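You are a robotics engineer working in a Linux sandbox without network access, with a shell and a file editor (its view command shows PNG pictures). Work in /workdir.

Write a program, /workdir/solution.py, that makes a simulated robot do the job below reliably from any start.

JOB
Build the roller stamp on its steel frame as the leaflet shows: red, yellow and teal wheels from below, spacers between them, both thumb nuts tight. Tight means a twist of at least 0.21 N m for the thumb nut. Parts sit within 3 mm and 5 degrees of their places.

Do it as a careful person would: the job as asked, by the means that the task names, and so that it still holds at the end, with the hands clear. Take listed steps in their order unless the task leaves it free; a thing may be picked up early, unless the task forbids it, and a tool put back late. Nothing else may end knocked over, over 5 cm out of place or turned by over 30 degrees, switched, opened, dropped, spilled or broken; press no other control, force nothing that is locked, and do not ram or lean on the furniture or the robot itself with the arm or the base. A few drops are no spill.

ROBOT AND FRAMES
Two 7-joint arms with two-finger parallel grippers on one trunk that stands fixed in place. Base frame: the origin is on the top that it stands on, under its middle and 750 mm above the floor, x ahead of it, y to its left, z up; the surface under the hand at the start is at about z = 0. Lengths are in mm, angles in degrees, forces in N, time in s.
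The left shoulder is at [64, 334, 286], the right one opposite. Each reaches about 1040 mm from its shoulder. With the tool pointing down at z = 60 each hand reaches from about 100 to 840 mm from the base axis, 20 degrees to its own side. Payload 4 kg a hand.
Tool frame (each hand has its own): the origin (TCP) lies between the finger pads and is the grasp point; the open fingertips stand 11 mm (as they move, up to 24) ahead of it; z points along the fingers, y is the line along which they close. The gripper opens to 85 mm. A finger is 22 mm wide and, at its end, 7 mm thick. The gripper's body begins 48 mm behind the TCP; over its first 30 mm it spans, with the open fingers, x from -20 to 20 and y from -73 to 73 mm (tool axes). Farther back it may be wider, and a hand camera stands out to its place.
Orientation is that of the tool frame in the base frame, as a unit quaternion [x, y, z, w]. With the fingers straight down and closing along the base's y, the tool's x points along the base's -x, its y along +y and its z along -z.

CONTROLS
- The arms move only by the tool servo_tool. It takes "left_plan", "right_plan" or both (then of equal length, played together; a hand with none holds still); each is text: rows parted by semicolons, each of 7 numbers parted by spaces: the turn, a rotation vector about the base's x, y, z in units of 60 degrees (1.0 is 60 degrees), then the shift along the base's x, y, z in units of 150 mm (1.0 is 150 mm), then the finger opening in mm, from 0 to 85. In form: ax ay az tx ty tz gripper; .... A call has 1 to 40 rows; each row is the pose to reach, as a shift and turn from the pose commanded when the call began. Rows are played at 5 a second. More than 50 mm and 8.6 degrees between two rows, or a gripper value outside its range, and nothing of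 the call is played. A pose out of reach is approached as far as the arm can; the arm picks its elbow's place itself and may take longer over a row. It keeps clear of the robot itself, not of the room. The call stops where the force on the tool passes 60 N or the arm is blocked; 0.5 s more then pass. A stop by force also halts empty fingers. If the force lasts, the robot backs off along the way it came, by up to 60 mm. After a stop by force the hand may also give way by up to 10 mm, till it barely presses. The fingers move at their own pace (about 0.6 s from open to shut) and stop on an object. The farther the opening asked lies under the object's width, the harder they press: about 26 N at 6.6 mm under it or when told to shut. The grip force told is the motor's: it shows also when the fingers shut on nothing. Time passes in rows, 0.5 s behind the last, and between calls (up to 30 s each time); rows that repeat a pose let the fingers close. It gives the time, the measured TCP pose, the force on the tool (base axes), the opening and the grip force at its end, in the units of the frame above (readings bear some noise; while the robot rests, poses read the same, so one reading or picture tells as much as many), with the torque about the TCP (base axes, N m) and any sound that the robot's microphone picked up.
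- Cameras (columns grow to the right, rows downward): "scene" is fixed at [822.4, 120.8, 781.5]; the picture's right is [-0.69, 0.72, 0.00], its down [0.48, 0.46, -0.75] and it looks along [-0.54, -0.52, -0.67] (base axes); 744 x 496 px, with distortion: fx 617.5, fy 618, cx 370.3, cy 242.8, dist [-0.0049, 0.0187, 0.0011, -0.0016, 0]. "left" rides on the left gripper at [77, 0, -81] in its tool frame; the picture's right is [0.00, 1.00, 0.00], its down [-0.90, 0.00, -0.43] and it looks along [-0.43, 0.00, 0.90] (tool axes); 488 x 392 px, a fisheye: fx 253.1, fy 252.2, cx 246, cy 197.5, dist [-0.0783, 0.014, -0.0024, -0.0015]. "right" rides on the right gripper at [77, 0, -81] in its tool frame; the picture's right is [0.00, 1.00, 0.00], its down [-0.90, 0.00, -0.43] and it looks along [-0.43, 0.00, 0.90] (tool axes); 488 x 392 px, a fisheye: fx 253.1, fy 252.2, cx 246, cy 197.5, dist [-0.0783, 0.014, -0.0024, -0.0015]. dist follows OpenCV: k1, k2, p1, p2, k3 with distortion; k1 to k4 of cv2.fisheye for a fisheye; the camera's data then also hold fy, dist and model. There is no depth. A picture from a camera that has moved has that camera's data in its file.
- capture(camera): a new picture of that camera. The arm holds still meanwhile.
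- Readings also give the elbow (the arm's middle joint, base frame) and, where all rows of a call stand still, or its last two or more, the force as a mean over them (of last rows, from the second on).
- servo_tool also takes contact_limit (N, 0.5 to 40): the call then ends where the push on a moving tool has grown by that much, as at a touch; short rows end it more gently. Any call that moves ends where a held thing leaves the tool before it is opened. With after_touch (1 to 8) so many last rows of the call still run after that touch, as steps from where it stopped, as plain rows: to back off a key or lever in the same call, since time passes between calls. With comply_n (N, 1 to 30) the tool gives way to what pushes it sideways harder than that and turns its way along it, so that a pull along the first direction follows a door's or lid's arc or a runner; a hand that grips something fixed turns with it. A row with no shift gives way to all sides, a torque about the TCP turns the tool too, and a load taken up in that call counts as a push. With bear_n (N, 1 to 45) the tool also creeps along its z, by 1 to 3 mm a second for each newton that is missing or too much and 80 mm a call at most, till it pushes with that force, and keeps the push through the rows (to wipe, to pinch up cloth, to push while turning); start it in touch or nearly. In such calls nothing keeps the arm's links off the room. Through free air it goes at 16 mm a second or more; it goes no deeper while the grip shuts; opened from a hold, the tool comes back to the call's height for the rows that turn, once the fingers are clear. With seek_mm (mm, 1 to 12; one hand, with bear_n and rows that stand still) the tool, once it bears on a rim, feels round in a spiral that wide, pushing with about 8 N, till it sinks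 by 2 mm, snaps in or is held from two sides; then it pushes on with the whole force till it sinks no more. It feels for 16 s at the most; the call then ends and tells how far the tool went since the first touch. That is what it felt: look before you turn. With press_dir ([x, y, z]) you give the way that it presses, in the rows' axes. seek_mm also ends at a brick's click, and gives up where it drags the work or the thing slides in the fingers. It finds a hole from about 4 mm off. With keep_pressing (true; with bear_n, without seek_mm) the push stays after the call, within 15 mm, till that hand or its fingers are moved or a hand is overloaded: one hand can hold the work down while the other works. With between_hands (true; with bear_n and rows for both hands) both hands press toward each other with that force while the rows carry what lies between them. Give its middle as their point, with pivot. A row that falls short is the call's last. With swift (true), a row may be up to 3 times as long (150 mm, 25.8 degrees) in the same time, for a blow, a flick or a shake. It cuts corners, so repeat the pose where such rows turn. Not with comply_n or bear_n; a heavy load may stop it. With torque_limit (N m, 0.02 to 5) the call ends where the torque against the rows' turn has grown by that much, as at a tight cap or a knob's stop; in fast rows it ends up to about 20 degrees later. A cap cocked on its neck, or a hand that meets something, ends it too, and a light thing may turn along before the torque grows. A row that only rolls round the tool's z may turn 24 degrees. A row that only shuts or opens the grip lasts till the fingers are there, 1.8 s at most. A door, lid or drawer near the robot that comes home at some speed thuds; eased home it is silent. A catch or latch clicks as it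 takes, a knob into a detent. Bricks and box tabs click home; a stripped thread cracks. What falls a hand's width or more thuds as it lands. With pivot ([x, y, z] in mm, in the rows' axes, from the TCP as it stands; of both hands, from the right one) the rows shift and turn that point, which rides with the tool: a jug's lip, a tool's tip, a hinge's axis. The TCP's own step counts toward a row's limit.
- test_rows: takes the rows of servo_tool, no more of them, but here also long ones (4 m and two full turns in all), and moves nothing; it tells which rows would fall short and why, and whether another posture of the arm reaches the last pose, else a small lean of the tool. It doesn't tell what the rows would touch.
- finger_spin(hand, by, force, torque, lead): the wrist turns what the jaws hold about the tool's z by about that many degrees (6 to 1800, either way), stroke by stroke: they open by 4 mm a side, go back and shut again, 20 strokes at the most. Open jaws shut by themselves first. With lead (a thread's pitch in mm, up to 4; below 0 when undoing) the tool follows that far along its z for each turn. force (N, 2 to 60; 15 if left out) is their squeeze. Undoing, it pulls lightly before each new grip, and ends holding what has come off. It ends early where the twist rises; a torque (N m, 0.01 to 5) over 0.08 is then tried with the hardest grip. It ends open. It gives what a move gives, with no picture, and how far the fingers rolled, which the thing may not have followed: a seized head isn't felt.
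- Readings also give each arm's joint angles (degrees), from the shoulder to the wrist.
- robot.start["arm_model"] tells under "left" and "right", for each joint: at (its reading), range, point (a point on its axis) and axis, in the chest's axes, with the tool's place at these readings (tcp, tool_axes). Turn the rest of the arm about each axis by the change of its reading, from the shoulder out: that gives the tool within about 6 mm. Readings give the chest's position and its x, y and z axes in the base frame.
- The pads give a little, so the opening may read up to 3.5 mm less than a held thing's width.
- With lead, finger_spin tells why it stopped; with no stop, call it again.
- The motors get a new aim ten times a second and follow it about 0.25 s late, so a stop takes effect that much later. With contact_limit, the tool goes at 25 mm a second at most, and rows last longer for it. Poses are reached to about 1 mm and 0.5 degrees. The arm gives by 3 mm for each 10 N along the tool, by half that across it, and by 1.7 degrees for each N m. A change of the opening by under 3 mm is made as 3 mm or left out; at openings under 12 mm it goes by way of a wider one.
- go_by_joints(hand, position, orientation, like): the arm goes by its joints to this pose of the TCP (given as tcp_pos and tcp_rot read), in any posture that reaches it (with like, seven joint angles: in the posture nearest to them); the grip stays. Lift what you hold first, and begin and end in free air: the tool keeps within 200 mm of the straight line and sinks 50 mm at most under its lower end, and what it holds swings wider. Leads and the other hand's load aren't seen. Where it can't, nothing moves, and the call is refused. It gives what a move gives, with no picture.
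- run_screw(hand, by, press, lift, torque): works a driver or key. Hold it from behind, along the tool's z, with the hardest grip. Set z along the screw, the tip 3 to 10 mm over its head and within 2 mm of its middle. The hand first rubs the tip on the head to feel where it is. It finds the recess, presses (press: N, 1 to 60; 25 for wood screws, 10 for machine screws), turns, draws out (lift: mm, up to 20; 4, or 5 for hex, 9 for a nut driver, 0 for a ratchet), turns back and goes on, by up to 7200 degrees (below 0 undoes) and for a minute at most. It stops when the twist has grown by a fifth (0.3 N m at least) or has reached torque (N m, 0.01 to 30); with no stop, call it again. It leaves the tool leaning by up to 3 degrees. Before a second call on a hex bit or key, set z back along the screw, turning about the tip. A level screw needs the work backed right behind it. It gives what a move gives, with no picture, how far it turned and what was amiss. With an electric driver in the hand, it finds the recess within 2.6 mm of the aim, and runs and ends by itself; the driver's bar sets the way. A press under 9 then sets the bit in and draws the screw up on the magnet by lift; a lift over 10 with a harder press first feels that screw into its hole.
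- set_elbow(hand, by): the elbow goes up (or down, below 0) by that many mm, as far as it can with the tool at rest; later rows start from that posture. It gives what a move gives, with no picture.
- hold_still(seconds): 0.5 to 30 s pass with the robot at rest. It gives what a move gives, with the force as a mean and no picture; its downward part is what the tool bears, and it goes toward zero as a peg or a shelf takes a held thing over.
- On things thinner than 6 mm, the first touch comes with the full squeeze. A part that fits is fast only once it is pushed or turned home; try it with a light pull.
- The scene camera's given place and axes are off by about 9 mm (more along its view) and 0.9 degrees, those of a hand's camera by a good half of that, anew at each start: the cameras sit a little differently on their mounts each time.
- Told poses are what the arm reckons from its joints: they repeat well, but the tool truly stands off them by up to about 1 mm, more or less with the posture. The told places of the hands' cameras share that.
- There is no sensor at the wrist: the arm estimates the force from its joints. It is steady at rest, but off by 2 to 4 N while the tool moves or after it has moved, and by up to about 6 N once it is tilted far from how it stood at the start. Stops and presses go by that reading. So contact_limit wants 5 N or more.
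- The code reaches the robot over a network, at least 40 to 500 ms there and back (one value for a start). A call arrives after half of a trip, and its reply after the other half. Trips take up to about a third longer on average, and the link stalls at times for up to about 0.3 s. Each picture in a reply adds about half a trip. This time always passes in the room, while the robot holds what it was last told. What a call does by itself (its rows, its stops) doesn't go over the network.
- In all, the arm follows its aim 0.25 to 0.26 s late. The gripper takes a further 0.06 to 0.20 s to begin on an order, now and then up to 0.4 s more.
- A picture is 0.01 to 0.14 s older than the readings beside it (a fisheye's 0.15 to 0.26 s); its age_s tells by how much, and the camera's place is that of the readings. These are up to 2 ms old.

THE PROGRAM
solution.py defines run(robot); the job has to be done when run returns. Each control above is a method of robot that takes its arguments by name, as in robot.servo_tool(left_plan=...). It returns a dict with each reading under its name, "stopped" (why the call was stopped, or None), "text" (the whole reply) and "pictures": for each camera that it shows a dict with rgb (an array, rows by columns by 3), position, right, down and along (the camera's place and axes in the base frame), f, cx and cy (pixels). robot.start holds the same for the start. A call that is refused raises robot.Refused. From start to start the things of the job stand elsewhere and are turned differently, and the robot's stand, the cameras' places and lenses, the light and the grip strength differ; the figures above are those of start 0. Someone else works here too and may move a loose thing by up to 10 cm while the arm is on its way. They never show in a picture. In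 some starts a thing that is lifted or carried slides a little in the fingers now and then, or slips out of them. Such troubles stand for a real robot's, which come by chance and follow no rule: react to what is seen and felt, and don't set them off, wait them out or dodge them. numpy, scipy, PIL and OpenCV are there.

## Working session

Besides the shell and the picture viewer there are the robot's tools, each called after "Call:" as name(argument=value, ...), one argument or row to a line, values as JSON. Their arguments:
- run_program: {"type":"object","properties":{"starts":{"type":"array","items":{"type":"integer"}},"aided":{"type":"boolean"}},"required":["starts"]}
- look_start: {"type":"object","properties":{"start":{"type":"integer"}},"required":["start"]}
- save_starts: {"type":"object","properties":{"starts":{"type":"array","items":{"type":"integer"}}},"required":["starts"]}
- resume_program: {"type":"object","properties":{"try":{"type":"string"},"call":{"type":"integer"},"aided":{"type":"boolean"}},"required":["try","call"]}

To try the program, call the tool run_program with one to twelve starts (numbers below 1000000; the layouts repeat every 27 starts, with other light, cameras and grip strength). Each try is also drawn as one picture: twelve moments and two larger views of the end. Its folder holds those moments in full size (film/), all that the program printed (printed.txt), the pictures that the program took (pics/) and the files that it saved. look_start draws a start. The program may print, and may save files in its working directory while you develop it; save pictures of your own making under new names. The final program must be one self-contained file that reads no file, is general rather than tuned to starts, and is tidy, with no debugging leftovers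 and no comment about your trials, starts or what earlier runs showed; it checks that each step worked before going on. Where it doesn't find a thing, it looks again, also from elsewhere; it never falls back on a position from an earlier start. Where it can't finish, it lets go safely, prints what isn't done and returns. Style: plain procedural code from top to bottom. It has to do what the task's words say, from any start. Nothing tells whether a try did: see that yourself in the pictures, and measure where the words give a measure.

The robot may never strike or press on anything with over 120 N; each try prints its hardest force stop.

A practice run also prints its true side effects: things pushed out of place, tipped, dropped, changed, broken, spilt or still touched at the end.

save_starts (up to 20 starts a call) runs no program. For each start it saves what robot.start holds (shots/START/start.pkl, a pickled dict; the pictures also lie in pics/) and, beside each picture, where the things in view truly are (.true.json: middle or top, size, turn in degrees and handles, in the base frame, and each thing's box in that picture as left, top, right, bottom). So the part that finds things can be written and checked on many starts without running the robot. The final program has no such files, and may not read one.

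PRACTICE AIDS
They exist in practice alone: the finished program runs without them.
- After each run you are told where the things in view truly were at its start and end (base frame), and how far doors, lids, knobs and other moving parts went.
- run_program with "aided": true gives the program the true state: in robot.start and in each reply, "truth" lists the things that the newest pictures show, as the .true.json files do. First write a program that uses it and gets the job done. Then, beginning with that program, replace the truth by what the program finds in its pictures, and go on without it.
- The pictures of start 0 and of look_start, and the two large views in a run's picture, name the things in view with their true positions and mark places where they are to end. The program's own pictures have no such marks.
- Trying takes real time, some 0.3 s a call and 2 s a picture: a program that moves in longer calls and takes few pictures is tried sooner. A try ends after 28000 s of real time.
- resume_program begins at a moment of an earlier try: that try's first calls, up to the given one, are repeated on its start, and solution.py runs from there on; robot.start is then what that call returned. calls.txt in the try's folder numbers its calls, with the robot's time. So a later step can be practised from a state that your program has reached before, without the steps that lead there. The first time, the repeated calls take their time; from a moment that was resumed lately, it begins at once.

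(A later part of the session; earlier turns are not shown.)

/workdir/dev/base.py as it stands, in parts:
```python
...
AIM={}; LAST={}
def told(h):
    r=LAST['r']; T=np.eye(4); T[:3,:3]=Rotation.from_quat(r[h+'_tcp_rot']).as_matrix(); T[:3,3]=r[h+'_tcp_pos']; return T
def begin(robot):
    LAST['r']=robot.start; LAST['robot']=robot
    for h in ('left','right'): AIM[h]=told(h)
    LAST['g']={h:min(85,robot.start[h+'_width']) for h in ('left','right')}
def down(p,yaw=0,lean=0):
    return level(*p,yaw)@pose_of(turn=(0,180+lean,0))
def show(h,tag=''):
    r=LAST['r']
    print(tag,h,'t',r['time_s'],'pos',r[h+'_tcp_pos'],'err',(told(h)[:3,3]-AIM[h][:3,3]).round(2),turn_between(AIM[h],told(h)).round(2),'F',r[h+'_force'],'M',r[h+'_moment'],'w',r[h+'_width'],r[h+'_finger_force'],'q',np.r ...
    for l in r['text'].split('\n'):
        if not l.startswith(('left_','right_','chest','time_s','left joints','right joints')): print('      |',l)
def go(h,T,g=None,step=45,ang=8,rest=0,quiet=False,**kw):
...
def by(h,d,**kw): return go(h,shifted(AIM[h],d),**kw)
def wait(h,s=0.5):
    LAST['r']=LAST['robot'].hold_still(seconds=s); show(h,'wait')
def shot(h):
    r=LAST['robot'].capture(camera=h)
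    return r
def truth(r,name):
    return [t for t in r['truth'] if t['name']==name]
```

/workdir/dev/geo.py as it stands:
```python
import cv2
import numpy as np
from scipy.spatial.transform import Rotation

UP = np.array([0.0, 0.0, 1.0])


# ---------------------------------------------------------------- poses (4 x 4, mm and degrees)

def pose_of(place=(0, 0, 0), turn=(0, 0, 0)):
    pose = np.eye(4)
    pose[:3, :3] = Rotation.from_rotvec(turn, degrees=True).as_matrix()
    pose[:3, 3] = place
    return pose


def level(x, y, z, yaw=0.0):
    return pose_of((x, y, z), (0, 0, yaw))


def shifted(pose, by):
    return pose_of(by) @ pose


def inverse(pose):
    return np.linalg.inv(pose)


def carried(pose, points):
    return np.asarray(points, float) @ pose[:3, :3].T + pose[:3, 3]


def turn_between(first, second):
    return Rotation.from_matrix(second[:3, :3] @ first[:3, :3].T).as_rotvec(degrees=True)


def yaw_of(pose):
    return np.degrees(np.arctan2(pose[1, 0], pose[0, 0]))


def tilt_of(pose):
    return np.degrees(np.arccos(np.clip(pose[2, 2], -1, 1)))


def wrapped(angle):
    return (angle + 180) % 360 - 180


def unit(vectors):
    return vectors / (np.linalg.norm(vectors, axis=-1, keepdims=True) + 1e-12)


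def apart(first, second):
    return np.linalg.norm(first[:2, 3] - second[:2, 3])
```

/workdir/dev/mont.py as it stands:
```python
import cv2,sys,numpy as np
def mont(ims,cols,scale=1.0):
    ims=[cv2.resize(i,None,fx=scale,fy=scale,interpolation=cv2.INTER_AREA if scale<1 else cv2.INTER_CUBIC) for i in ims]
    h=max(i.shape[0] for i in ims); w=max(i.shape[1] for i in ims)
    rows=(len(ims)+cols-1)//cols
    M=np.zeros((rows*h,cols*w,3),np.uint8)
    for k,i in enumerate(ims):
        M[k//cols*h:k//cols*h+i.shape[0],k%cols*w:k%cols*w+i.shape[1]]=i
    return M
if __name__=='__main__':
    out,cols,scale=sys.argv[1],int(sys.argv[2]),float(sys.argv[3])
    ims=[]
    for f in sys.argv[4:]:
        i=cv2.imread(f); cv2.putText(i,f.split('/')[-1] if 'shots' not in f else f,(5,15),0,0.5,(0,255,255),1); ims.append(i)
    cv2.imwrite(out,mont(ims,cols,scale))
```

```bash
cd /workdir; cut -c1-220 runs/005_start9/printed.txt | sed -e 's/the force on the tool changed.*//' | head -105 | grep -v '^wait.* w 85' | grep -v '^ *|'
```

```text
go left t 3.4 pos [299.9, -150.3, 199.4] err [-0.1 -0.3 -0.6] [ 0.11  0.   -0.11] F [0.1, 0.2, 1.0] M [0.14, 0.12, 0.01] w 85.2 0.1 q [62, 36, -2, 76, 1, 68, 116] None
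go left t 8.2 pos [218.4, -296.8, 167.1] err [18.4 33.2  7.1] [ 0.21  0.15 -3.33] F [0.7, -0.1, -2.1] M [0.13, 0.25, -0.06] w 85.2 0.2 q [76, 54, 2, 47, -2, 79, 91] None
go left t 12.0 pos [218.6, -296.4, 167.0] err [18.3 33.6  7. ] [ 0.21  0.15 -3.33] F [0.7, -0.1, -2.0] M [0.09, 0.21, -0.08] w 85.2 0.1 q [76, 53, 2, 47, -2, 79, 91] None
go left t 14.5 pos [219.8, -295.9, 167.4] err [19.2 34.1  7.4] [ 0.21  0.15 -3.33] F [-0.8, -1.3, -1.6] M [0.21, -0.01, -0.07] w 85.2 0.0 q [76, 53, 2, 47, -2, 79, 91] None
go left t 16.9 pos [219.9, -295.9, 167.3] err [19.3 33.8  7.3] [ 0.21  0.15 -3.33] F [-1.0, -1.3, -1.7] M [0.21, -0.04, -0.05] w 85.2 0.1 q [76, 54, 2, 47, -2, 79, 91] None
go left t 19.4 pos [219.9, -295.9, 167.3] err [19.3 34.4  7.3] [ 0.21  0.15 -3.33] F [-1.1, -1.3, -1.7] M [0.2, -0.05, -0.05] w 85.2 0.1 q [76, 54, 2, 47, -2, 79, 91] None
go left t 21.8 pos [219.9, -295.9, 167.3] err [19.3 34.4  7.8] [ 0.21  0.15 -3.33] F [-1.1, -1.4, -1.8] M [0.22, -0.05, -0.05] w 85.2 0.1 q [76, 54, 2, 47, -2, 79, 91] None
go left t 24.3 pos [219.0, -297.2, 167.0] err [20.4 33.1  7.5] [ 0.21  0.15 -3.33] F [-0.1, -1.9, 0.2] M [0.22, 0.21, -0.11] w 85.2 0.2 q [76, 54, 2, 47, -2, 80, 91] None
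go left t 27.9 pos [219.1, -297.2, 167.2] err [36.74 71.44 37.2 ] [ 0.21  0.15 -2.93] F [0.0, -2.3, 0.3] M [0.27, 0.21, -0.1] w 24.8 0.0 q [76, 54, 2, 47, -2, 80, 91] None
go left t 29.5 pos [219.1, -297.2, 167.1] err [36.74 71.44 37.1 ] [ 4.000e-02  1.600e-01 -4.575e+01] F [0.4, -2.6, 0.4] M [0.3, 0.18, -0.06] w 24.8 0.1 q [76, 54, 2, 47, -2, 80, 91] None
go left t 31.1 pos [219.1, -297.2, 167.2] err [36.74 71.44 37.2 ] [-3.000e-02  1.800e-01 -9.235e+01] F [0.5, -2.8, 0.3] M [0.34, 0.19, -0.06] w 24.8 0.0 q [76, 54, 2, 47, -2, 80, 91] None
go left t 35.4 pos [218.8, -296.7, 97.2] err [36.44 71.94 37.2 ] [-3.000e-02  1.800e-01 -9.235e+01] F [1.1, -1.9, 2.1] M [0.33, 0.07, 0.16] w 24.8 0.1 q [76, 57, 1, 53, -1, 70, 91] None
go left t 37.2 pos [218.7, -296.6, 96.8] err [36.34 72.04 36.8 ] [-3.000e-02  1.800e-01 -9.235e+01] F [1.5, -2.2, 2.0] M [0.35, 0.17, 0.1] w 0.0 29.2 q [76, 57, 1, 53, -1, 70, 91] None
wait left t 38.6 pos [218.7, -296.6, 96.8] err [36.34 72.04 36.8 ] [-3.000e-02  1.800e-01 -9.235e+01] F [1.4, -2.2, 1.6] M [0.35, 0.15, 0.1] w 0.0 29.4 q [76, 57, 1, 53, -1, 70, 91] None
go left t 39.9 pos [218.5, -296.5, 106.9] err [36.14 72.14 36.9 ] [-3.000e-02  1.800e-01 -9.235e+01] F [0.1, -0.6, -1.0] M [0.14, 0.03, -0.31] w 0.0 29.6 q [76, 56, 1, 53, -1, 71, 91] None
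wait left t 41.2 pos [218.5, -296.4, 106.8] err [36.14 72.24 36.8 ] [-3.000e-02  1.800e-01 -9.235e+01] F [0.3, -0.8, -0.9] M [0.15, 0.05, -0.31] w 0.0 29.7 q [76, 56, 1, 53, -1, 71, 91] None
[{'name': 'roller frame', 'centre': [179.0, -354.0, 39.0], 'size': [144.0, 48.0, 78.0], 'yaw': 107.0, 'tilt': 0, 'foot_top_z': [0.0, 78.0]}]
go left t 44.3 pos [365.8, -263.2, 106.5] err [35.8 71.8 36.5] [ -0.18   0.18 -92.18] F [-0.5, -1.9, -0.9] M [0.29, -0.03, 0.24] w 0.0 29.0 q [62, 60, -2, 45, 2, 75, 119] None
wait left t 45.6 pos [366.1, -263.2, 107.0] err [36.1 71.8 37. ] [ -0.     0.   -92.06] F [0.0, -2.9, 0.5] M [0.45, -0.04, 0.16] w 0.0 29.3 q [62, 60, -2, 45, 2, 75, 119] None
[{'name': 'roller frame', 'centre': [179.0, -354.0, 39.0], 'size': [144.0, 48.0, 78.0], 'yaw': 107.0, 'tilt': 0, 'foot_top_z': [0.0, 78.0]}]
go left t 48.7 pos [366.3, -262.8, 91.0] err [36.3 72.2 37. ] [ 9.000e-02  9.000e-02 -9.206e+01] F [-0.4, -1.9, 1.5] M [0.24, -0.32, 0.25] w 0.0 29.6 q [62, 61, -2, 46, 2, 73, 118] None
wait left t 50.1 pos [366.4, -263.0, 91.3] err [36.4 72.  37.3] [ -0.     0.   -92.06] F [-0.3, -1.8, 1.4] M [0.23, -0.31, 0.25] w 0.0 29.7 q [62, 61, -2, 46, 2, 73, 118] None
go left t 51.5 pos [366.4, -263.0, 91.3] err [36.4 72.  37.3] [ -0.     0.   -92.06] F [-0.3, -1.9, 1.4] M [0.24, -0.3, 0.25] w 30.0 0.0 q [62, 61, -2, 46, 2, 73, 118] None
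go left t 52.8 pos [366.6, -262.8, 161.1] err [36.6 72.2 37.1] [ -0.     0.   -92.06] F [1.9, -0.6, 0.3] M [0.07, 0.29, -0.01] w 30.0 0.1 q [62, 58, -3, 39, 3, 83, 118] None
[{'name': 'roller frame', 'centre': [179.0, -354.0, 39.0], 'size': [144.0, 48.0, 78.0], 'yaw': 107.0, 'tilt': 0, 'foot_top_z': [0.0, 78.0]}]
go left t 57.7 pos [366.8, -262.6, 147.8] err [36.8 72.4 37.8] [ -0.13   0.   -82.62] F [0.2, -1.5, 1.7] M [0.18, 0.0, 0.01] w 85.2 0.0 q [47, 80, -103, 40, 94, 106, 175] None
go left t 59.8 pos [366.8, -217.3, 148.7] err [36.8 72.7 38.7] [ -0.13   0.   -82.62] F [0.2, -1.7, 1.1] M [0.15, 0.0, -0.11] w 85.2 0.1 q [38, 78, -98, 55, 84, 103, 168] None
go left t 62.6 pos [366.4, -262.3, 148.6] err [36.4 72.7 38.6] [ 1.200e-01  5.000e-02 -8.281e+01] F [0.4, 0.4, -1.2] M [-0.04, 0.29, -0.13] w 85.2 0.0 q [46, 77, -93, 40, 84, 102, 131] None
go left t 65.4 pos [326.6, -262.8, 148.5] err [36.6 72.2 38.5] [  0.09   0.27 -82.55] F [0.2, -1.5, -1.2] M [0.06, -0.03, 0.05] w 85.2 0.0 q [46, 76, -92, 46, 81, 101, 79] None
go left t 68.3 pos [336.5, -227.0, 148.6] err [36.5 73.  38.6] [ 5.000e-02  1.200e-01 -8.269e+01] F [1.2, -0.9, 0.3] M [0.03, 0.04, -0.08] w 85.2 0.0 q [40, 75, -92, 56, 79, 100, 30] None
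go left t 73.6 pos [360.9, -210.7, 148.1] err [30.9 69.3 38.1] [ -0.19  -0.18 -51.94] F [-1.9, -1.6, -1.1] M [0.12, -0.22, 0.03] w 85.2 0.0 q [38, 81, -105, 58, 91, 108, 175] None
go left t 76.3 pos [381.1, 19.6, 288.4] err [31.1 69.6 38.4] [ -0.36  -0.36 -51.69] F [0.6, -2.2, -2.1] M [0.31, 0.02, -0.13] w 85.2 0.1 q [2, 56, -101, 84, 56, 101, 138] None
go right t 79.9 pos [330.0, -501.1, 200.1] err [ 0.  -1.1  0.1] [0. 0. 0.] F [-1.7, 0.0, 2.3] M [-0.09, -0.2, -0.19] w 85.2 0.1 q [-15, 10, 21, 118, -4, 53, -142] None
go right t 82.0 pos [329.6, -335.7, 110.2] err [-0.4 -0.7  0.2] [-0.11  0.   -0.  ] F [-1.3, -0.8, 1.8] M [-0.05, -0.06, -0.16] w 85.2 0.1 q [9, 15, 12, 135, -6, 30, -172] None
go right t 84.0 pos [400.2, -336.3, 100.0] err [ 0.2 -1.3  0. ] [0.   0.11 0.  ] F [-2.3, -0.7, 1.4] M [-0.04, -0.23, -0.09] w 85.2 0.0 q [16, 24, 23, 124, -16, 35, -162] None
go right t 87.6 pos [330.0, -381.2, 110.2] err [ 0.  -1.2  0.2] [-0.27 -0.24  0.18] F [-1.1, -1.7, 1.7] M [0.07, -0.05, -0.27] w 85.2 0.1 q [0, 16, 13, 134, -7, 30, -117] None
go right t 90.4 pos [329.6, -400.0, 110.2] err [-0.4  0.   0.2] [-0.16  0.   -0.16] F [-2.0, -0.2, 2.6] M [-0.05, -0.18, -0.11] w 85.2 0.0 q [-13, 16, 3, 133, -1, 31, -74] None
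go right t 92.7 pos [330.0, -300.4, 110.0] err [ 0.  -0.4  0. ] [-0.16  0.   -0.16] F [-2.1, -2.3, 2.2] M [0.27, -0.25, -0.25] w 85.2 0.1 q [7, 16, 1, 134, 0, 30, -96] None
go right t 95.5 pos [299.9, -335.1, 109.9] err [-0.1 -0.1 -0.1] [-0.04 -0.11 -0.13] F [-1.9, -1.8, 1.2] M [0.08, -0.3, -0.32] w 85.2 0.1 q [-11, 13, -11, 139, 6, 28, -50] None
go right t 98.3 pos [289.9, -336.0, 109.9] err [-0.1 -1.  -0.1] [-0.   -0.11 -0.11] F [-0.5, 0.7, 1.9] M [-0.14, -0.25, -0.36] w 85.2 0.0 q [-21, 13, -22, 140, 10, 28, -10] None
go right t 100.6 pos [329.9, -440.3, 44.5] err [-0.1 -0.3 -0.5] [ 0.11 -0.   -0.23] F [-0.6, 0.3, 4.0] M [-0.13, 0.01, -0.16] w 85.2 0.1 q [-32, 30, -13, 134, 20, 18, 2] None
go right t 106.1 pos [330.5, -440.0, 10.9] err [0.5 0.  5.9] [-0.   -0.   -0.23] F [-2.2, -0.1, 2.9] M [-0.11, -0.42, -0.01] w 85.2 0.6 q [-27, 35, -7, 136, 23, 10, -1] stopped in row 20 (right hand): the force on the to
go right t 108.5 pos [329.5, -440.3, 11.8] err [-1.  -0.3 -0.1] [-0.   -0.11  0.  ] F [-2.5, 0.0, 2.6] M [0.02, -0.32, -0.04] w 85.2 0.2 q [-28, 35, -7, 136, 23, 10, -1] None
go right t 111.0 pos [329.7, -440.1, 13.0] err [-0.8 -0.1  0.1] [-0.   -0.11  0.  ] F [-2.1, 0.2, 2.4] M [0.02, -0.31, -0.1] w 85.2 0.0 q [-28, 35, -7, 136, 23, 10, -1] None
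go right t 113.4 pos [329.7, -440.3, 13.8] err [-0.8 -0.3 -0.1] [-0.   -0.11  0.  ] F [-2.4, -0.4, 2.9] M [0.02, -0.28, -0.11] w 85.2 0.1 q [-28, 35, -7, 136, 23, 11, 0] None
go right t 116.1 pos [329.2, -440.6, 44.5] err [-0.8 -0.6 -0.5] [ 0.   -0.11  0.34] F [-0.6, -0.2, 1.2] M [-0.02, 0.06, -0.23] w 52.4 0.0 q [-32, 29, -13, 134, 21, 18, 2] None
go right t 120.3 pos [329.7, -440.3, 20.5] err [-0.3 -0.3 15.5] [ 0.   -0.11  0.34] F [-1.3, -1.7, 3.4] M [0.22, -0.1, -0.02] w 52.0 0.1 q [-29, 34, -8, 135, 22, 12, 0] stopped in row 14 (right hand): the force on the to
wait right t 121.7 pos [329.6, -440.4, 20.5] err [-0.1 -0.1  0. ] [0. 0. 0.] F [-1.6, -2.1, 3.2] M [0.24, -0.09, 0.0] w 52.4 0.1 q [-29, 34, -8, 135, 22, 12, 0] None
go right t 122.8 pos [329.9, -440.4, 21.6] err [ 0.2 -0.1  0.1] [0. 0. 0.] F [-0.5, -1.3, 2.8] M [0.11, 0.04, -0.14] w 52.4 0.0 q [-29, 33, -9, 135, 22, 12, 0] None
wait right t 124.2 pos [329.8, -440.3, 21.4] err [ 0.1  0.  -0.1] [0. 0. 0.] F [-0.5, -1.1, 2.7] M [0.08, 0.04, -0.14] w 52.4 0.0 q [-29, 33, -9, 135, 22, 12, 0] None
go right t 125.2 pos [329.8, -440.4, 22.6] err [ 0.1 -0.1  0.1] [0. 0. 0.] F [0.1, -1.1, 3.3] M [0.14, 0.12, -0.21] w 52.4 0.0 q [-29, 33, -9, 135, 22, 13, 0] None
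wait right t 126.6 pos [329.8, -440.3, 22.4] err [ 0.1  0.  -0.1] [0. 0. 0.] F [0.3, -0.9, 3.2] M [0.12, 0.19, -0.19] w 52.4 0.0 q [-29, 33, -9, 135, 22, 13, 0] None
go right t 127.7 pos [329.6, -440.1, 23.7] err [-0.1  0.2  0.2] [0. 0. 0.] F [-0.2, -1.3, 2.8] M [0.04, 0.04, -0.18] w 52.4 0.0 q [-29, 33, -9, 135, 22, 13, 0] None
wait right t 129.1 pos [329.6, -440.1, 23.6] err [-0.1  0.2  0.1] [0. 0. 0.] F [-0.3, -1.2, 2.7] M [0.02, 0.05, -0.16] w 52.4 0.2 q [-29, 33, -9, 135, 22, 13, 0] None
go right t 130.3 pos [329.7, -439.8, 45.0] err [-0.3  0.2  0. ] [-0.   -0.   -0.23] F [-1.5, -1.0, 2.0] M [-0.01, -0.12, -0.26] w 28.4 0.1 q [-32, 29, -12, 134, 20, 18, 2] None
go right t 134.3 pos [330.2, -440.3, 23.8] err [ 0.2 -0.3 18.8] [-0.   -0.   -0.23] F [-3.4, 1.0, 3.8] M [-0.29, -0.32, -0.1] w 28.1 0.1 q [-29, 33, -9, 135, 22, 13, 0] stopped in row 13 (right hand): the force on the to
wait right t 135.7 pos [330.2, -440.4, 23.8] err [ 0.  -0.1  0. ] [0. 0. 0.] F [-3.6, 1.0, 3.7] M [-0.31, -0.32, -0.11] w 28.4 0.1 q [-29, 33, -9, 135, 22, 13, 0] None
go right t 136.8 pos [330.0, -440.7, 24.6] err [-0.2 -0.4 -0.2] [0. 0. 0.] F [-2.4, 0.6, 4.1] M [-0.28, 0.0, -0.13] w 28.4 0.0 q [-29, 33, -9, 135, 22, 13, 0] None
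wait right t 138.1 pos [330.0, -440.6, 24.6] err [-0.2 -0.3 -0.2] [0. 0. 0.] F [-2.4, 0.5, 3.8] M [-0.29, 0.01, -0.13] w 28.4 0.1 q [-29, 33, -9, 135, 22, 13, 0] None
go right t 139.2 pos [330.2, -440.4, 25.8] err [ 0.  -0.1  0. ] [0. 0. 0.] F [-1.7, 0.6, 3.3] M [-0.17, -0.11, -0.14] w 28.4 0.0 q [-30, 33, -9, 135, 22, 14, 0] None
wait right t 140.6 pos [330.1, -440.4, 25.7] err [-0.1 -0.1 -0.1] [0. 0. 0.] F [-1.7, 0.4, 3.3] M [-0.16, -0.1, -0.12] w 28.4 0.1 q [-30, 33, -9, 135, 22, 14, 0] None
go right t 141.6 pos [330.3, -440.5, 26.6] err [ 0.1 -0.2 -0.2] [0. 0. 0.] F [-1.2, 0.5, 2.7] M [-0.14, -0.14, -0.26] w 28.4 0.0 q [-30, 33, -9, 135, 22, 14, 0] None
wait right t 143.0 pos [330.2, -440.5, 26.5] err [ 0.  -0.2 -0.3] [0. 0. 0.] F [-1.3, 0.5, 2.6] M [-0.12, -0.15, -0.23] w 28.4 0.0 q [-30, 33, -9, 135, 22, 14, 0] None
go right t 144.3 pos [329.5, -439.8, 45.2] err [-0.5  0.2  0.2] [0.   0.11 0.46] F [-0.3, 0.4, 2.3] M [-0.07, -0.02, -0.17] w 0.0 27.1 q [-32, 29, -13, 134, 20, 18, 2] None
go right t 148.2 pos [329.7, -439.7, 23.9] err [-0.3  0.3 18.9] [0.   0.11 0.46] F [-1.9, 0.4, 3.6] M [-0.17, -0.24, -0.18] w 0.0 27.6 q [-29, 33, -9, 135, 22, 13, 0] stopped in row 12 (right hand): the force on the tool
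wait right t 149.6 pos [329.7, -439.6, 23.9] err [0.  0.1 0. ] [-0.    0.   -0.11] F [-1.9, 0.6, 3.5] M [-0.15, -0.21, -0.16] w 0.0 27.4 q [-29, 33, -9, 135, 22, 13, 0] None
go right t 150.7 pos [329.7, -439.6, 25.1] err [0.  0.1 0.2] [-0.    0.   -0.11] F [-1.6, 0.8, 3.4] M [-0.18, -0.15, 0.0] w 0.0 27.5 q [-29, 33, -9, 135, 22, 13, 1] None
wait right t 152.1 pos [329.7, -439.6, 25.0] err [0.  0.1 0.1] [-0.    0.   -0.11] F [-1.5, 1.0, 3.3] M [-0.25, -0.15, -0.02] w 0.0 27.0 q [-29, 33, -9, 135, 22, 13, 1] None
go right t 153.2 pos [329.7, -439.7, 25.9] err [0. 0. 0.] [-0.    0.   -0.11] F [-1.9, 0.7, 2.5] M [-0.16, -0.16, -0.18] w 0.0 27.8 q [-29, 33, -9, 135, 22, 14, 1] None
wait right t 154.5 pos [329.7, -439.7, 25.9] err [0. 0. 0.] [ 0.11  0.   -0.11] F [-1.8, 0.6, 2.9] M [-0.18, -0.14, -0.2] w 0.0 27.6 q [-29, 33, -9, 135, 22, 14, 1] None
go right t 155.6 pos [329.7, -439.4, 26.9] err [0.  0.3 0. ] [-0.    0.   -0.11] F [-1.5, 0.1, 3.1] M [0.0, -0.12, -0.17] w 0.0 27.3 q [-30, 32, -10, 135, 22, 14, 1] None
wait right t 157.0 pos [329.6, -439.4, 26.8] err [-0.1  0.3 -0.1] [ 0.11  0.   -0.11] F [-1.3, -0.1, 2.8] M [0.03, -0.1, -0.15] w 0.0 27.3 q [-30, 32, -10, 135, 22, 14, 1] None
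go right t 158.4 pos [329.0, -439.6, 127.1] err [-0.7  0.1  0.2] [-0.11 -0.12  0.  ] F [-1.5, 0.4, 0.4] M [-0.15, -0.26, -0.24] w 0.0 28.0 q [-41, 16, -22, 129, 11, 36, 11] None
```

```bash
cd /workdir; grep '^ *|' runs/005_start9/printed.txt | sort | uniq -c | sort -rn | head; sed -n 1,12p runs/005_start9/printed.txt | cut -c1-250;  python3 dev/mont.py dev/m1.png 4 0.95 $(ls runs/005_start9/pics/*right.png | tail -11) $(ls runs/005_start9/pics/*scene.png | tail -1)
```

```text
      1       | stopped in row 20 (right hand): the force on the tool changed by as much as was asked; the commanded pose now lies on the row's line, as far along as the tool got
      1       | stopped in row 14 (right hand): the force on the tool changed by as much as was asked; the commanded pose now lies on the row's line, as far along as the tool got
      1       | stopped in row 13 (right hand): the force on the tool changed by as much as was asked; the commanded pose now lies on the row's line, as far along as the tool got
      1       | stopped in row 12 (right hand): the force on the tool changed by as much as was asked; the commanded pose now lies on the row's line, as far along as the tool got
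      1       | left hand out of reach, approached as far as the arm can: row 5 (row 5: the arm would meet the other arm; short by 39.0 mm and 3.0 degrees)
      1       | left hand out of reach, approached as far as the arm can: row 19 (row 19: joint 7 at its end (1 is at the shoulder); short by 1.0 mm and 7.0 degrees)
      1       | left hand out of reach, approached as far as the arm can: row 12 (row 12: joint 7 at its end (1 is at the shoulder); short by 1.0 mm and 10.0 degrees)
      1       | left hand out of reach, approached as far as the arm can: row 1 (row 1: the arm would meet the other arm; short by 26.0 mm and 0.0 degrees)
      1       | left hand out of reach, approached as far as the arm can: row 1 (row 1: the arm would meet the other arm; short by 0.0 mm and 8.0 degrees)
      1       | left hand out of reach, approached as far as the arm can: row 1 (row 1: the arm would meet the other arm; short by 0.0 mm and 7.0 degrees)
wait left t 1.2 pos [459.0, -16.4, 363.2] err [0. 0. 0.] [0. 0. 0.] F [0.0, -0.1, 0.2] M [0.02, -0.01, 0.0] w 85.2 0.2 q [41, 31, 0, 54, 0, 95, 139] None
go left t 3.4 pos [299.9, -150.3, 199.4] err [-0.1 -0.3 -0.6] [ 0.11  0.   -0.11] F [0.1, 0.2, 1.0] M [0.14, 0.12, 0.01] w 85.2 0.1 q [62, 36, -2, 76, 1, 68, 116] None
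wait left t 4.8 pos [300.1, -150.3, 200.1] err [ 0.1 -0.3  0.1] [0. 0. 0.] F [-0.9, -0.3, 0.5] M [0.24, -0.04, 0.09] w 85.2 0.1 q [62, 36, -2, 76, 1, 68, 116] None
wait left t 6.2 pos [300.0, -150.3, 200.1] err [ 0.  -0.3  0.1] [0. 0. 0.] F [-0.9, -0.2, 0.5] M [0.23, -0.04, 0.08] w 85.2 0.0 q [62, 36, -2, 76, 1, 68, 116] None
go left t 8.2 pos [218.4, -296.8, 167.1] err [18.4 33.2  7.1] [ 0.21  0.15 -3.33] F [0.7, -0.1, -2.1] M [0.13, 0.25, -0.06] w 85.2 0.2 q [76, 54, 2, 47, -2, 79, 91] None
      | left hand out of reach, approached as far as the arm can: row 5 (row 5: the arm would meet the other arm; short by 39.0 mm and 3.0 degrees)
wait left t 9.6 pos [218.6, -296.4, 167.1] err [18.6 33.6  7.1] [ 0.21  0.15 -3.33] F [0.5, -0.1, -2.1] M [0.08, 0.19, -0.07] w 85.2 0.1 q [76, 53, 2, 47, -2, 79, 91] None
wait left t 11.0 pos [218.6, -296.4, 167.0] err [18.6 33.6  7. ] [ 0.21  0.15 -3.33] F [0.6, -0.2, -2.2] M [0.1, 0.2, -0.08] w 85.2 0.0 q [76, 53, 2, 47, -2, 79, 91] None
go left t 12.0 pos [218.6, -296.4, 167.0] err [18.3 33.6  7. ] [ 0.21  0.15 -3.33] F [0.7, -0.1, -2.0] M [0.09, 0.21, -0.08] w 85.2 0.1 q [76, 53, 2, 47, -2, 79, 91] None
wait left t 13.4 pos [218.6, -296.4, 167.0] err [18.3 33.6  7. ] [ 0.21  0.15 -3.33] F [0.5, -0.1, -2.2] M [0.09, 0.19, -0.08] w 85.2 0.1 q [76, 53, 2, 47, -2, 79, 91] None
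go left t 14.5 pos [219.8, -295.9, 167.4] err [19.2 34.1  7.4] [ 0.21  0.15 -3.33] F [-0.8, -1.3, -1.6] M [0.21, -0.01, -0.07] w 85.2 0.0 q [76, 53, 2, 47, -2, 79, 91] None
wait left t 15.9 pos [219.9, -295.9, 167.3] err [19.3 34.1  7.3] [ 0.21  0.15 -3.33] F [-0.9, -1.2, -1.8] M [0.2, -0.02, -0.05] w 85.2 0.1 q [76, 54, 2, 47, -2, 79, 91] None
```

View /workdir/runs/005_start9/film.png

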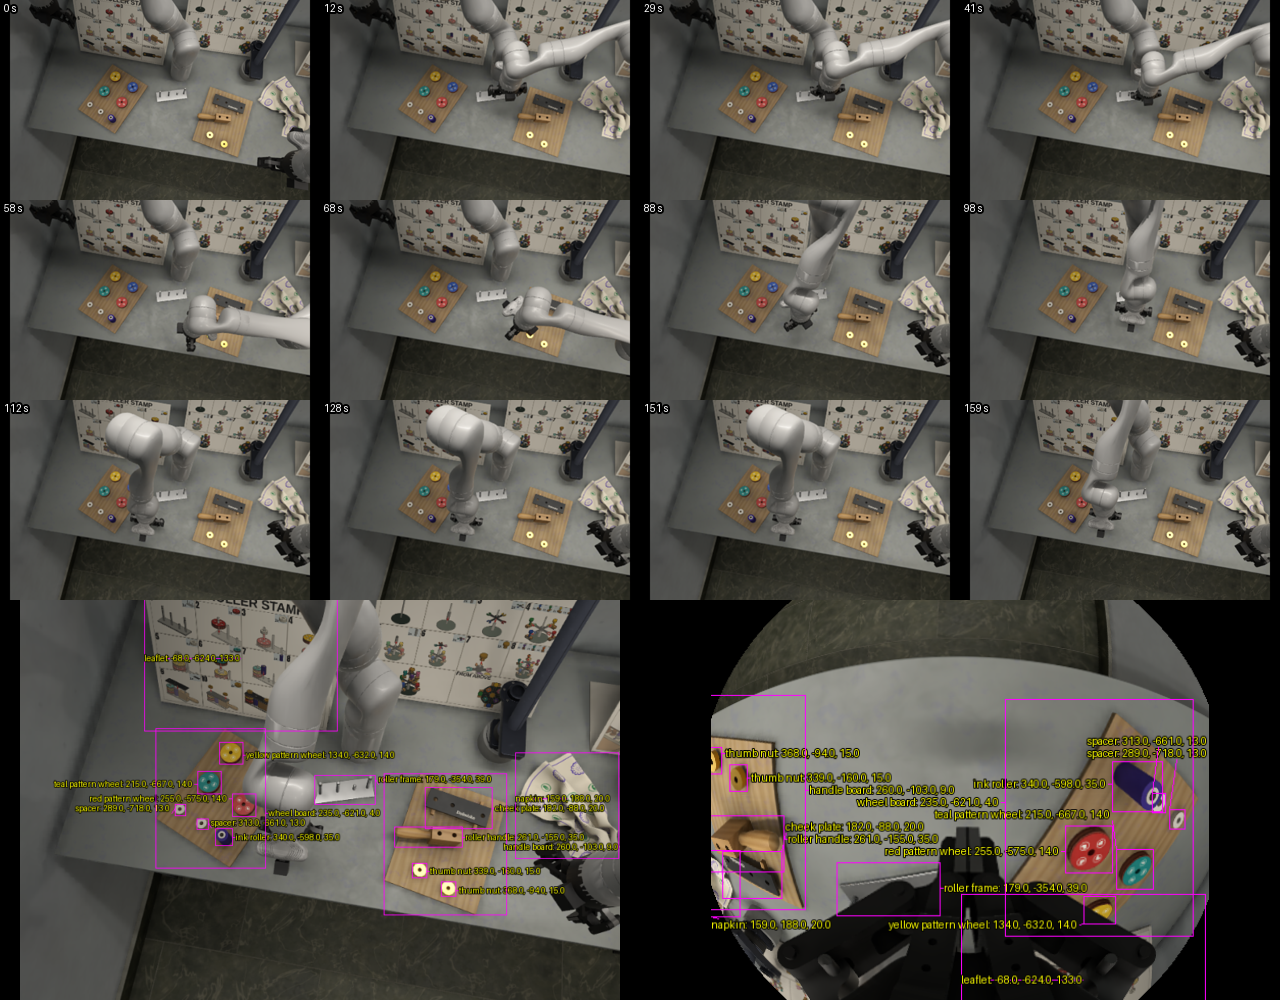

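```bash
cd /workdir; cat >> dev/base.py <<'E'
SH={'left':np.array([60,330.]),'right':np.array([60,-330.])}
def split(h,T):
    d=T[:2,3]-SH[h]; az=np.degrees(np.arctan2(d[1],d[0]))
    z=-T[:3,2]; ax=np.cross(UP,z); tilt=unit(ax)*np.degrees(np.arctan2(np.linalg.norm(ax),z[2]))
    flat=pose_of(turn=-tilt)@T; yaw=np.degrees(np.arctan2(-flat[1,0],-flat[0,0]))
    t=level(0,0,0,-yaw)[:3,:3]@tilt
    return np.array([np.hypot(*d),az,T[2,3],(yaw-az)%360,t[0],t[1]])
def join(h,s):
    xy=SH[h]+s[0]*np.array([np.cos(np.radians(s[1])),np.sin(np.radians(s[1]))])
    return level(*xy,s[2],s[1]+s[3])@pose_of(turn=(s[4],s[5],0))@pose_of(turn=(0,180,0))
def planrows(h,poses,g,A=None):
    A=AIM[h] if A is None else A
    return ';'.join(' '.join('%.6f'%v for v in [*(turn_between(A,T)/60),*((T[:3,3]-A[:3,3])/150),g]) for T in poses)
def arc(h,T,g=None,step=40,rest=1,**kw):
    if g is None: g=LAST['g'][h]
    LAST['g'][h]=g
    a,b=split(h,AIM[h]),split(h,T)
    n=int(np.ceil(max(1,np.hypot(np.hypot(b[0]-a[0],b[2]-a[2]),np.radians(b[1]-a[1])*max(a[0],b[0]))/step,np.hypot(b[1]+b[3]-a[1]-a[3],np.linalg.norm(b[4:]-a[4:]))/7.5)))
    poses=[join(h,a+(b-a)*k/n) for k in range(1,n+1)]+[T]*rest
    while poses:
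        part,poses=poses[:22],poses[22:]
        r=LAST['r']=LAST['robot'].servo_tool(**{h+'_plan':planrows(h,part,g)},**kw); AIM[h]=part[-1]
        if r['stopped'] or 'out of reach' in r['text']:
            show(h,'arc!'); AIM[h]=told(h); return r
    show(h,'arc'); return r
E
cat > solution.py <<'E'
exec(open('/workdir/dev/base.py').read())
def run(robot):
    begin(robot)
    h='right'
    arc(h,down((330,-400,200),90))
    arc(h,down((300,-340,160),180)); shot(h)
    for p in ((182,-369),(150,-350),(130,-330)):
        for lean in (-10,-15,-20,-25,-30,-35,-40):
            T=down((*p,68),180,lean)
            print(p,lean,robot.test_rows(right_plan=planrows(h,[shifted(T,(0,0,60)),T],25))['text'])
    F=level(178.5,-355.7,0,106.6)
    pin=carried(F,[-13.5,0,0])
    T=down((pin[0],pin[1],68),180,-24)@pose_of((0,0,-8))
    T=down((pin[0],pin[1],52),180,-24)@pose_of((0,0,-16))
    arc(h,T@pose_of((0,0,-70)),g=28); shot(h)
    go(h,T,contact_limit=8); shot(h)
    by(h,(0,0,0),g=0); wait(h); shot(h)
    by(h,(0,0,10),step=5); wait(h); print(truth(shot(h),'roller frame'))
    M=level(330,-345,10,90)@inverse(F)
    arc(h,M@T,step=20); wait(h); print(truth(shot(h),'roller frame'))
    by(h,(0,0,-16),contact_limit=6,step=2); wait(h)
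    by(h,(0,0,0),g=28); by(h,(0,0,70)); print(truth(shot(h),'roller frame'))
    for p,y in (((290,-345,110),180),((250,-345,130),180),((300,-300,110),135),((330,-400,110),90),((330,-300,110),90),((330,-360,110),45),((330,-340,110),235),((330,-340,110),270),((330,-400,110),270)):
        arc(h,down(p,y),g=85); shot(h)
    arc(h,down((330,-400,150),180)); shot('scene')
    arc(h,down((300,-650,200),90))
    h='left'
    arc(h,down((350,-150,200),0))
    for p,y in (((330,-335,110),0),((370,-310,110),0),((330,-335,110),45),((330,-280,110),-40),((320,-310,110),90),((290,-335,110),180)):
        arc(h,down(p,y),g=85); shot(h)
    arc(h,down((350,-50,250),0))
    shot('scene')
E
```

```text
(no output)
```

Call:
run_program(
  starts=[9],
  aided=true,
)

```text
start 9: the program ran to its end; ended at 108 s after 80 calls; force stops 0; side effects: none; picture: runs/006_start9/film.png
truly, at the start (base frame, mm): roller frame middle [179.0, -354.0, 39.0], turned 107.0 degrees; red pattern wheel middle [255.0, -575.0, 14.0], turned -38.0 degrees; yellow pattern wheel middle [134.0, -632.0, 14.0], turned 37.0 degrees; teal pattern wheel middle [215.0, -667.0, 14.0], turned -13.0 degrees; spacer middle [289.0, -718.0, 13.0], turned -113.0 degrees; spacer middle [313.0, -661.0, 13.0], turned -113.0 degrees; ink roller middle [340.0, -598.0, 35.0], turned -113.0 degrees; roller handle middle [261.0, -155.0, 35.0], turned -87.0 degrees; cheek plate middle [182.0, -88.0, 20.0], turned 79.0 degrees; thumb nut middle [339.0, -160.0, 15.0], turned -101.0 degrees; thumb nut middle [368.0, -94.0, 15.0], turned -19.0 degrees; leaflet middle [-68.0, -624.0, 133.0], turned 88.0 degrees; wheel board middle [235.0, -621.0, 4.0], turned 67.0 degrees; blue pattern wheel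 middle [174.0, -540.0, 14.0], turned -13.0 degrees; handle board middle [260.0, -103.0, 9.0], turned 79.0 degrees
truly, at the end (base frame, mm): roller frame middle [330.0, -345.0, 39.0], turned 90.0 degrees; red pattern wheel middle [255.0, -575.0, 14.0], turned -38.0 degrees; yellow pattern wheel middle [134.0, -632.0, 14.0], turned 37.0 degrees; teal pattern wheel middle [215.0, -667.0, 14.0], turned -13.0 degrees; spacer middle [289.0, -718.0, 13.0], turned -113.0 degrees; spacer middle [313.0, -661.0, 13.0], turned -113.0 degrees; ink roller middle [340.0, -598.0, 35.0], turned -113.0 degrees; roller handle middle [261.0, -155.0, 35.0], turned -87.0 degrees; cheek plate middle [182.0, -88.0, 20.0], turned 79.0 degrees; thumb nut middle [339.0, -160.0, 15.0], turned -101.0 degrees; thumb nut middle [368.0, -94.0, 15.0], turned -19.0 degrees; wheel board middle [235.0, -621.0, 4.0], turned 67.0 degrees; blue pattern wheel middle [174.0, -540.0, 14.0], turned -13.0 degrees; handle board middle [260.0, -103.0, 9.0], turned 79.0 degrees; leaflet middle [-68.0, -624.0, 133.0], turned 88.0 degrees; napkin middle [159.0, 188.0, 20.0], its own corners [[187.0, 268.0, 0.0], [286.0, 162.0, 0.0], [122.0, 57.0, 0.0], [19.0, 144.0, 0.0]], 36% lying open
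8, -0.31, -0.14] w 85.2 0.0 q [14, 16, 9, 134, -4, 30, -92] None
arc right t 56.1 pos [330.3, -360.4, 110.1] err [ 0.3 -0.4  0.1] [-0.03  0.36  0.03] F [-1.5, -0.4, 1.8] M [0.05, -0.13, -0.18] w 85.2 0.0 q [12, 16, 22, 134, -12, 32, -115] None
arc right t 63.8 pos [330.2, -340.2, 109.6] err [ 0.2 -0.2 -0.4] [ 0.   -0.26  0.03] F [-1.6, -0.5, 2.2] M [-0.11, -0.22, -0.15] w 85.2 0.1 q [-27, 18, -30, 134, 17, 31, 38] None
arc right t 66.4 pos [330.6, -340.1, 110.2] err [ 0.6 -0.1  0.2] [ 0.    0.16 -0.16] F [-3.8, 0.8, 4.4] M [-0.05, -0.53, -0.16] w 85.2 0.1 q [-34, 20, -39, 133, 24, 33, 66] None
arc right t 68.5 pos [329.8, -400.2, 109.7] err [-0.2 -0.2 -0.3] [ 0.16 -0.   -0.16] F [-1.3, -0.1, 2.4] M [-0.15, 0.1, -0.08] w 85.2 0.0 q [-46, 21, -39, 132, 24, 34, 79] None
arc right t 72.5 pos [330.2, -399.9, 150.0] err [0.2 0.1 0. ] [-0.   -0.23 -0.34] F [-1.0, -2.0, 3.0] M [0.25, 0.0, -0.26] w 85.2 0.0 q [-31, 11, -19, 129, 6, 40, 8] None
arc right t 76.8 pos [299.8, -650.5, 200.0] err [-0.2 -0.5  0. ] [-0.    0.   -0.32] F [-1.1, -1.8, 2.0] M [0.18, 0.02, -0.12] w 85.2 0.0 q [-48, 19, 7, 105, -3, 56, -34] None
arc left t 79.2 pos [350.0, -150.0, 199.9] err [ 0.   0.  -0.1] [ 0.11  0.   -0.11] F [0.2, -0.7, -0.7] M [0.23, 0.16, 0.1] w 85.2 0.0 q [58, 39, -1, 70, 1, 71, 121] None
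arc left t 81.8 pos [330.2, -335.0, 109.7] err [ 0.2  0.  -0.3] [ 0.    0.   -0.11] F [1.1, -2.4, 0.1] M [0.05, 0.3, -0.05] w 85.2 0.0 q [68, 74, -1, 13, 1, 93, 112] None
arc left t 83.8 pos [370.0, -310.3, 110.4] err [ 0.  -0.3  0.4] [ 0.    0.11 -0.11] F [0.9, 0.2, 0.3] M [-0.07, 0.13, 0.03] w 85.2 0.0 q [64, 71, -2, 20, 2, 89, 116] None
arc left t 86.7 pos [330.2, -335.1, 110.6] err [ 0.2 -0.1  0.6] [0.11 0.04 0.03] F [1.4, -2.3, 1.2] M [0.26, 0.37, 0.03] w 85.2 0.1 q [68, 74, 2, 13, -2, 94, 68] None
arc left t 90.7 pos [330.3, -279.7, 110.1] err [0.3 0.3 0.1] [-0.25 -0.03  0.01] F [-0.1, -2.3, -1.1] M [0.32, 0.02, 0.06] w 85.2 0.0 q [63, 60, -10, 45, 8, 75, 150] None
arc left t 96.0 pos [320.0, -310.5, 109.7] err [ 0.  -0.5 -0.3] [ 0.24 -0.08 -0.16] F [-1.2, 0.0, -2.4] M [-0.07, -0.12, -0.06] w 85.2 0.0 q [71, 65, 13, 34, -12, 82, 26] None
arc left t 100.2 pos [289.8, -335.0, 110.8] err [-0.2  0.   0.8] [ 0.    0.11 -0.11] F [2.0, -1.4, -0.2] M [0.05, 0.38, 0.02] w 85.2 0.0 q [76, 68, 26, 27, -24, 87, -64] None
arc left t 107.5 pos [349.8, -49.9, 250.2] err [-0.2  0.1  0.2] [-0.11 -0.11 -0.23] F [0.2, -0.2, 0.1] M [0.05, -0.2, -0.06] w 85.2 0.1 q [44, 26, -12, 84, 6, 70, 123] None
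```

```bash
cd /workdir; cut -c1-200 runs/006_start9/printed.txt | sed -e 's/the force on the tool changed.*//; s/no clear posture.*//; s/(1 is at the shoulder)//' | head -40 | grep -v "^wait"; python3 dev/mont.py dev/m1.png 4 0.97 $(ls runs/006_start9/pics/*right.png | tail -n +2 | head -16)
```

```text
arc right t 4.3 pos [330.4, -399.9, 200.6] err [0.4 0.1 0.6] [-0.    0.16  0.  ] F [-1.1, -1.2, 2.5] M [0.14, -0.1, -0.07] w 85.2 0.1 q [-12, 4, 3, 124, 0, 52, -75] None
arc right t 7.8 pos [300.0, -339.7, 160.2] err [0.  0.3 0.2] [-0.   -0.23  0.  ] F [-1.9, -0.2, 1.8] M [-0.13, -0.19, -0.23] w 85.2 0.0 q [-10, 4, -8, 134, 1, 41, 2] None
(182, -369) -10 right hand would fall short: row 1, 2 (row 1: joint 4 at its end ; short by 8.0 mm and 1.0 degrees; 
(182, -369) -15 right hand would fall short: row 2 (row 2: joint 4 at its end ; short by 36.0 mm and 0.0 degrees; 
(182, -369) -20 every row is in reach
(182, -369) -25 every row is in reach
(182, -369) -30 every row is in reach
(182, -369) -35 every row is in reach
(182, -369) -40 every row is in reach
(150, -350) -10 right hand would fall short: row 1, 2 (row 1: joint 4 at its end ; short by 53.0 mm and 3.0 degrees; 
(150, -350) -15 right hand would fall short: row 1, 2 (row 1: joint 4 at its end ; short by 27.0 mm and 3.0 degrees; 
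(150, -350) -20 right hand would fall short: row 2 (row 2: joint 4 at its end ; short by 58.0 mm and 0.0 degrees; 
(150, -350) -25 right hand would fall short: row 2 (row 2: joint 4 at its end ; short by 16.0 mm and 0.0 degrees; 
(150, -350) -30 every row is in reach
(150, -350) -35 every row is in reach
(150, -350) -40 every row is in reach
(130, -330) -10 right hand would fall short: row 1, 2 (row 1: joint 4 at its end ; short by 73.0 mm and 4.0 degrees; 
(130, -330) -15 right hand would fall short: row 1, 2 (row 1: joint 4 at its end ; short by 52.0 mm and 5.0 degrees; 
(130, -330) -20 right hand would fall short: row 1, 2 (row 1: joint 4 at its end ; short by 30.0 mm and 3.0 degrees; 
(130, -330) -25 right hand would fall short: row 1, 2 (row 1: joint 4 at its end ; short by 7.0 mm and 1.0 degrees; 
(130, -330) -30 right hand would fall short: row 2 (row 2: joint 4 at its end ; short by 10.0 mm and 0.0 degrees; 
(130, -330) -35 every row is in reach
(130, -330) -40 every row is in reach
arc right t 18.1 pos [217.3, -369.2, 130.7] err [-0.04 -0.56  0.14] [-0.05  0.13 -0.22] F [-2.0, -0.9, 1.9] M [0.12, -0.39, -0.06] w 28.1 0.1 q [-14, 18, -7, 132, 6, 54, 2] None
go right t 22.3 pos [188.7, -368.8, 67.0] err [-0.16 -0.16  0.38] [-0.05  0.13 -0.22] F [-3.1, 0.0, 2.3] M [0.15, -0.38, -0.19] w 28.1 0.0 q [-13, 28, -5, 141, 9, 36, -1] None
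go right t 24.3 pos [188.8, -368.7, 66.9] err [-0.06 -0.06  0.28] [-0.05  0.13 -0.22] F [-3.0, 0.3, 2.5] M [0.2, -0.44, -0.19] w 8.0 37.0 q [-13, 28, -5, 141, 9, 36, -1] None
go right t 27.6 pos [188.3, -368.7, 77.3] err [-0.56 -0.06  0.68] [-0.05  0.01 -0.22] F [-2.7, -1.8, -1.2] M [0.25, -0.52, -0.18] w 8.0 37.2 q [-13, 26, -5, 140, 9, 38, 0] None
[{'name': 'roller frame', 'centre': [179.0, -356.0, 49.0], 'size': [144.0, 48.0, 78.0], 'yaw': 107.0, 'tilt': 0, 'foot_top_z': [10.0, 88.0]}]
arc right t 32.2 pos [336.0, -360.5, 76.6] err [-0.24 -0.14 -0.02] [0.18 0.25 0.1 ] F [-3.5, -0.2, -0.3] M [-0.08, -0.56, -0.07] w 8.0 36.5 q [-13, 36, -4, 114, -1, 55, -7] None
[{'name': 'roller frame', 'centre': [331.0, -345.0, 48.0], 'size': [144.0, 48.0, 78.0], 'yaw': 90.0, 'tilt': 0, 'foot_top_z': [9.0, 87.0]}]
go right t 36.5 pos [335.9, -360.3, 67.2] err [-0.34  0.06  6.58] [0.13 0.12 0.01] F [-0.7, -1.1, -2.0] M [0.07, 0.01, -0.11] w 8.0 36.7 q [-12, 37, -4, 114, -1, 53, -7] stopped in row 7 (right hand):
      | stopped in row 7 (right hand): 
go right t 39.4 pos [335.9, -360.4, 67.2] err [ 0.  -0.1  0. ] [0. 0. 0.] F [-0.7, -1.1, 1.5] M [0.14, -0.01, -0.12] w 28.4 0.1 q [-12, 37, -4, 114, -1, 53, -7] None
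go right t 40.6 pos [336.3, -360.3, 137.6] err [0.4 0.  0.4] [-0.03 -0.22 -0.01] F [-1.5, 0.1, 1.7] M [-0.1, -0.28, -0.2] w 28.4 0.1 q [-13, 28, -4, 111, -2, 65, -7] None
[{'name': 'roller frame', 'centre': [330.0, -345.0, 39.0], 'size': [144.0, 48.0, 78.0], 'yaw': 90.0, 'tilt': 0, 'foot_top_z': [0.0, 78.0]}]
arc right t 43.1 pos [290.6, -345.2, 110.2] err [ 0.6 -0.2  0.2] [-0.11 -0.23  0.  ] F [-0.2, -2.0, 2.1] M [0.26, 0.0, -0.31] w 85.2 0.1 q [-11, 12, -8, 141, 4, 28, 0] None
```

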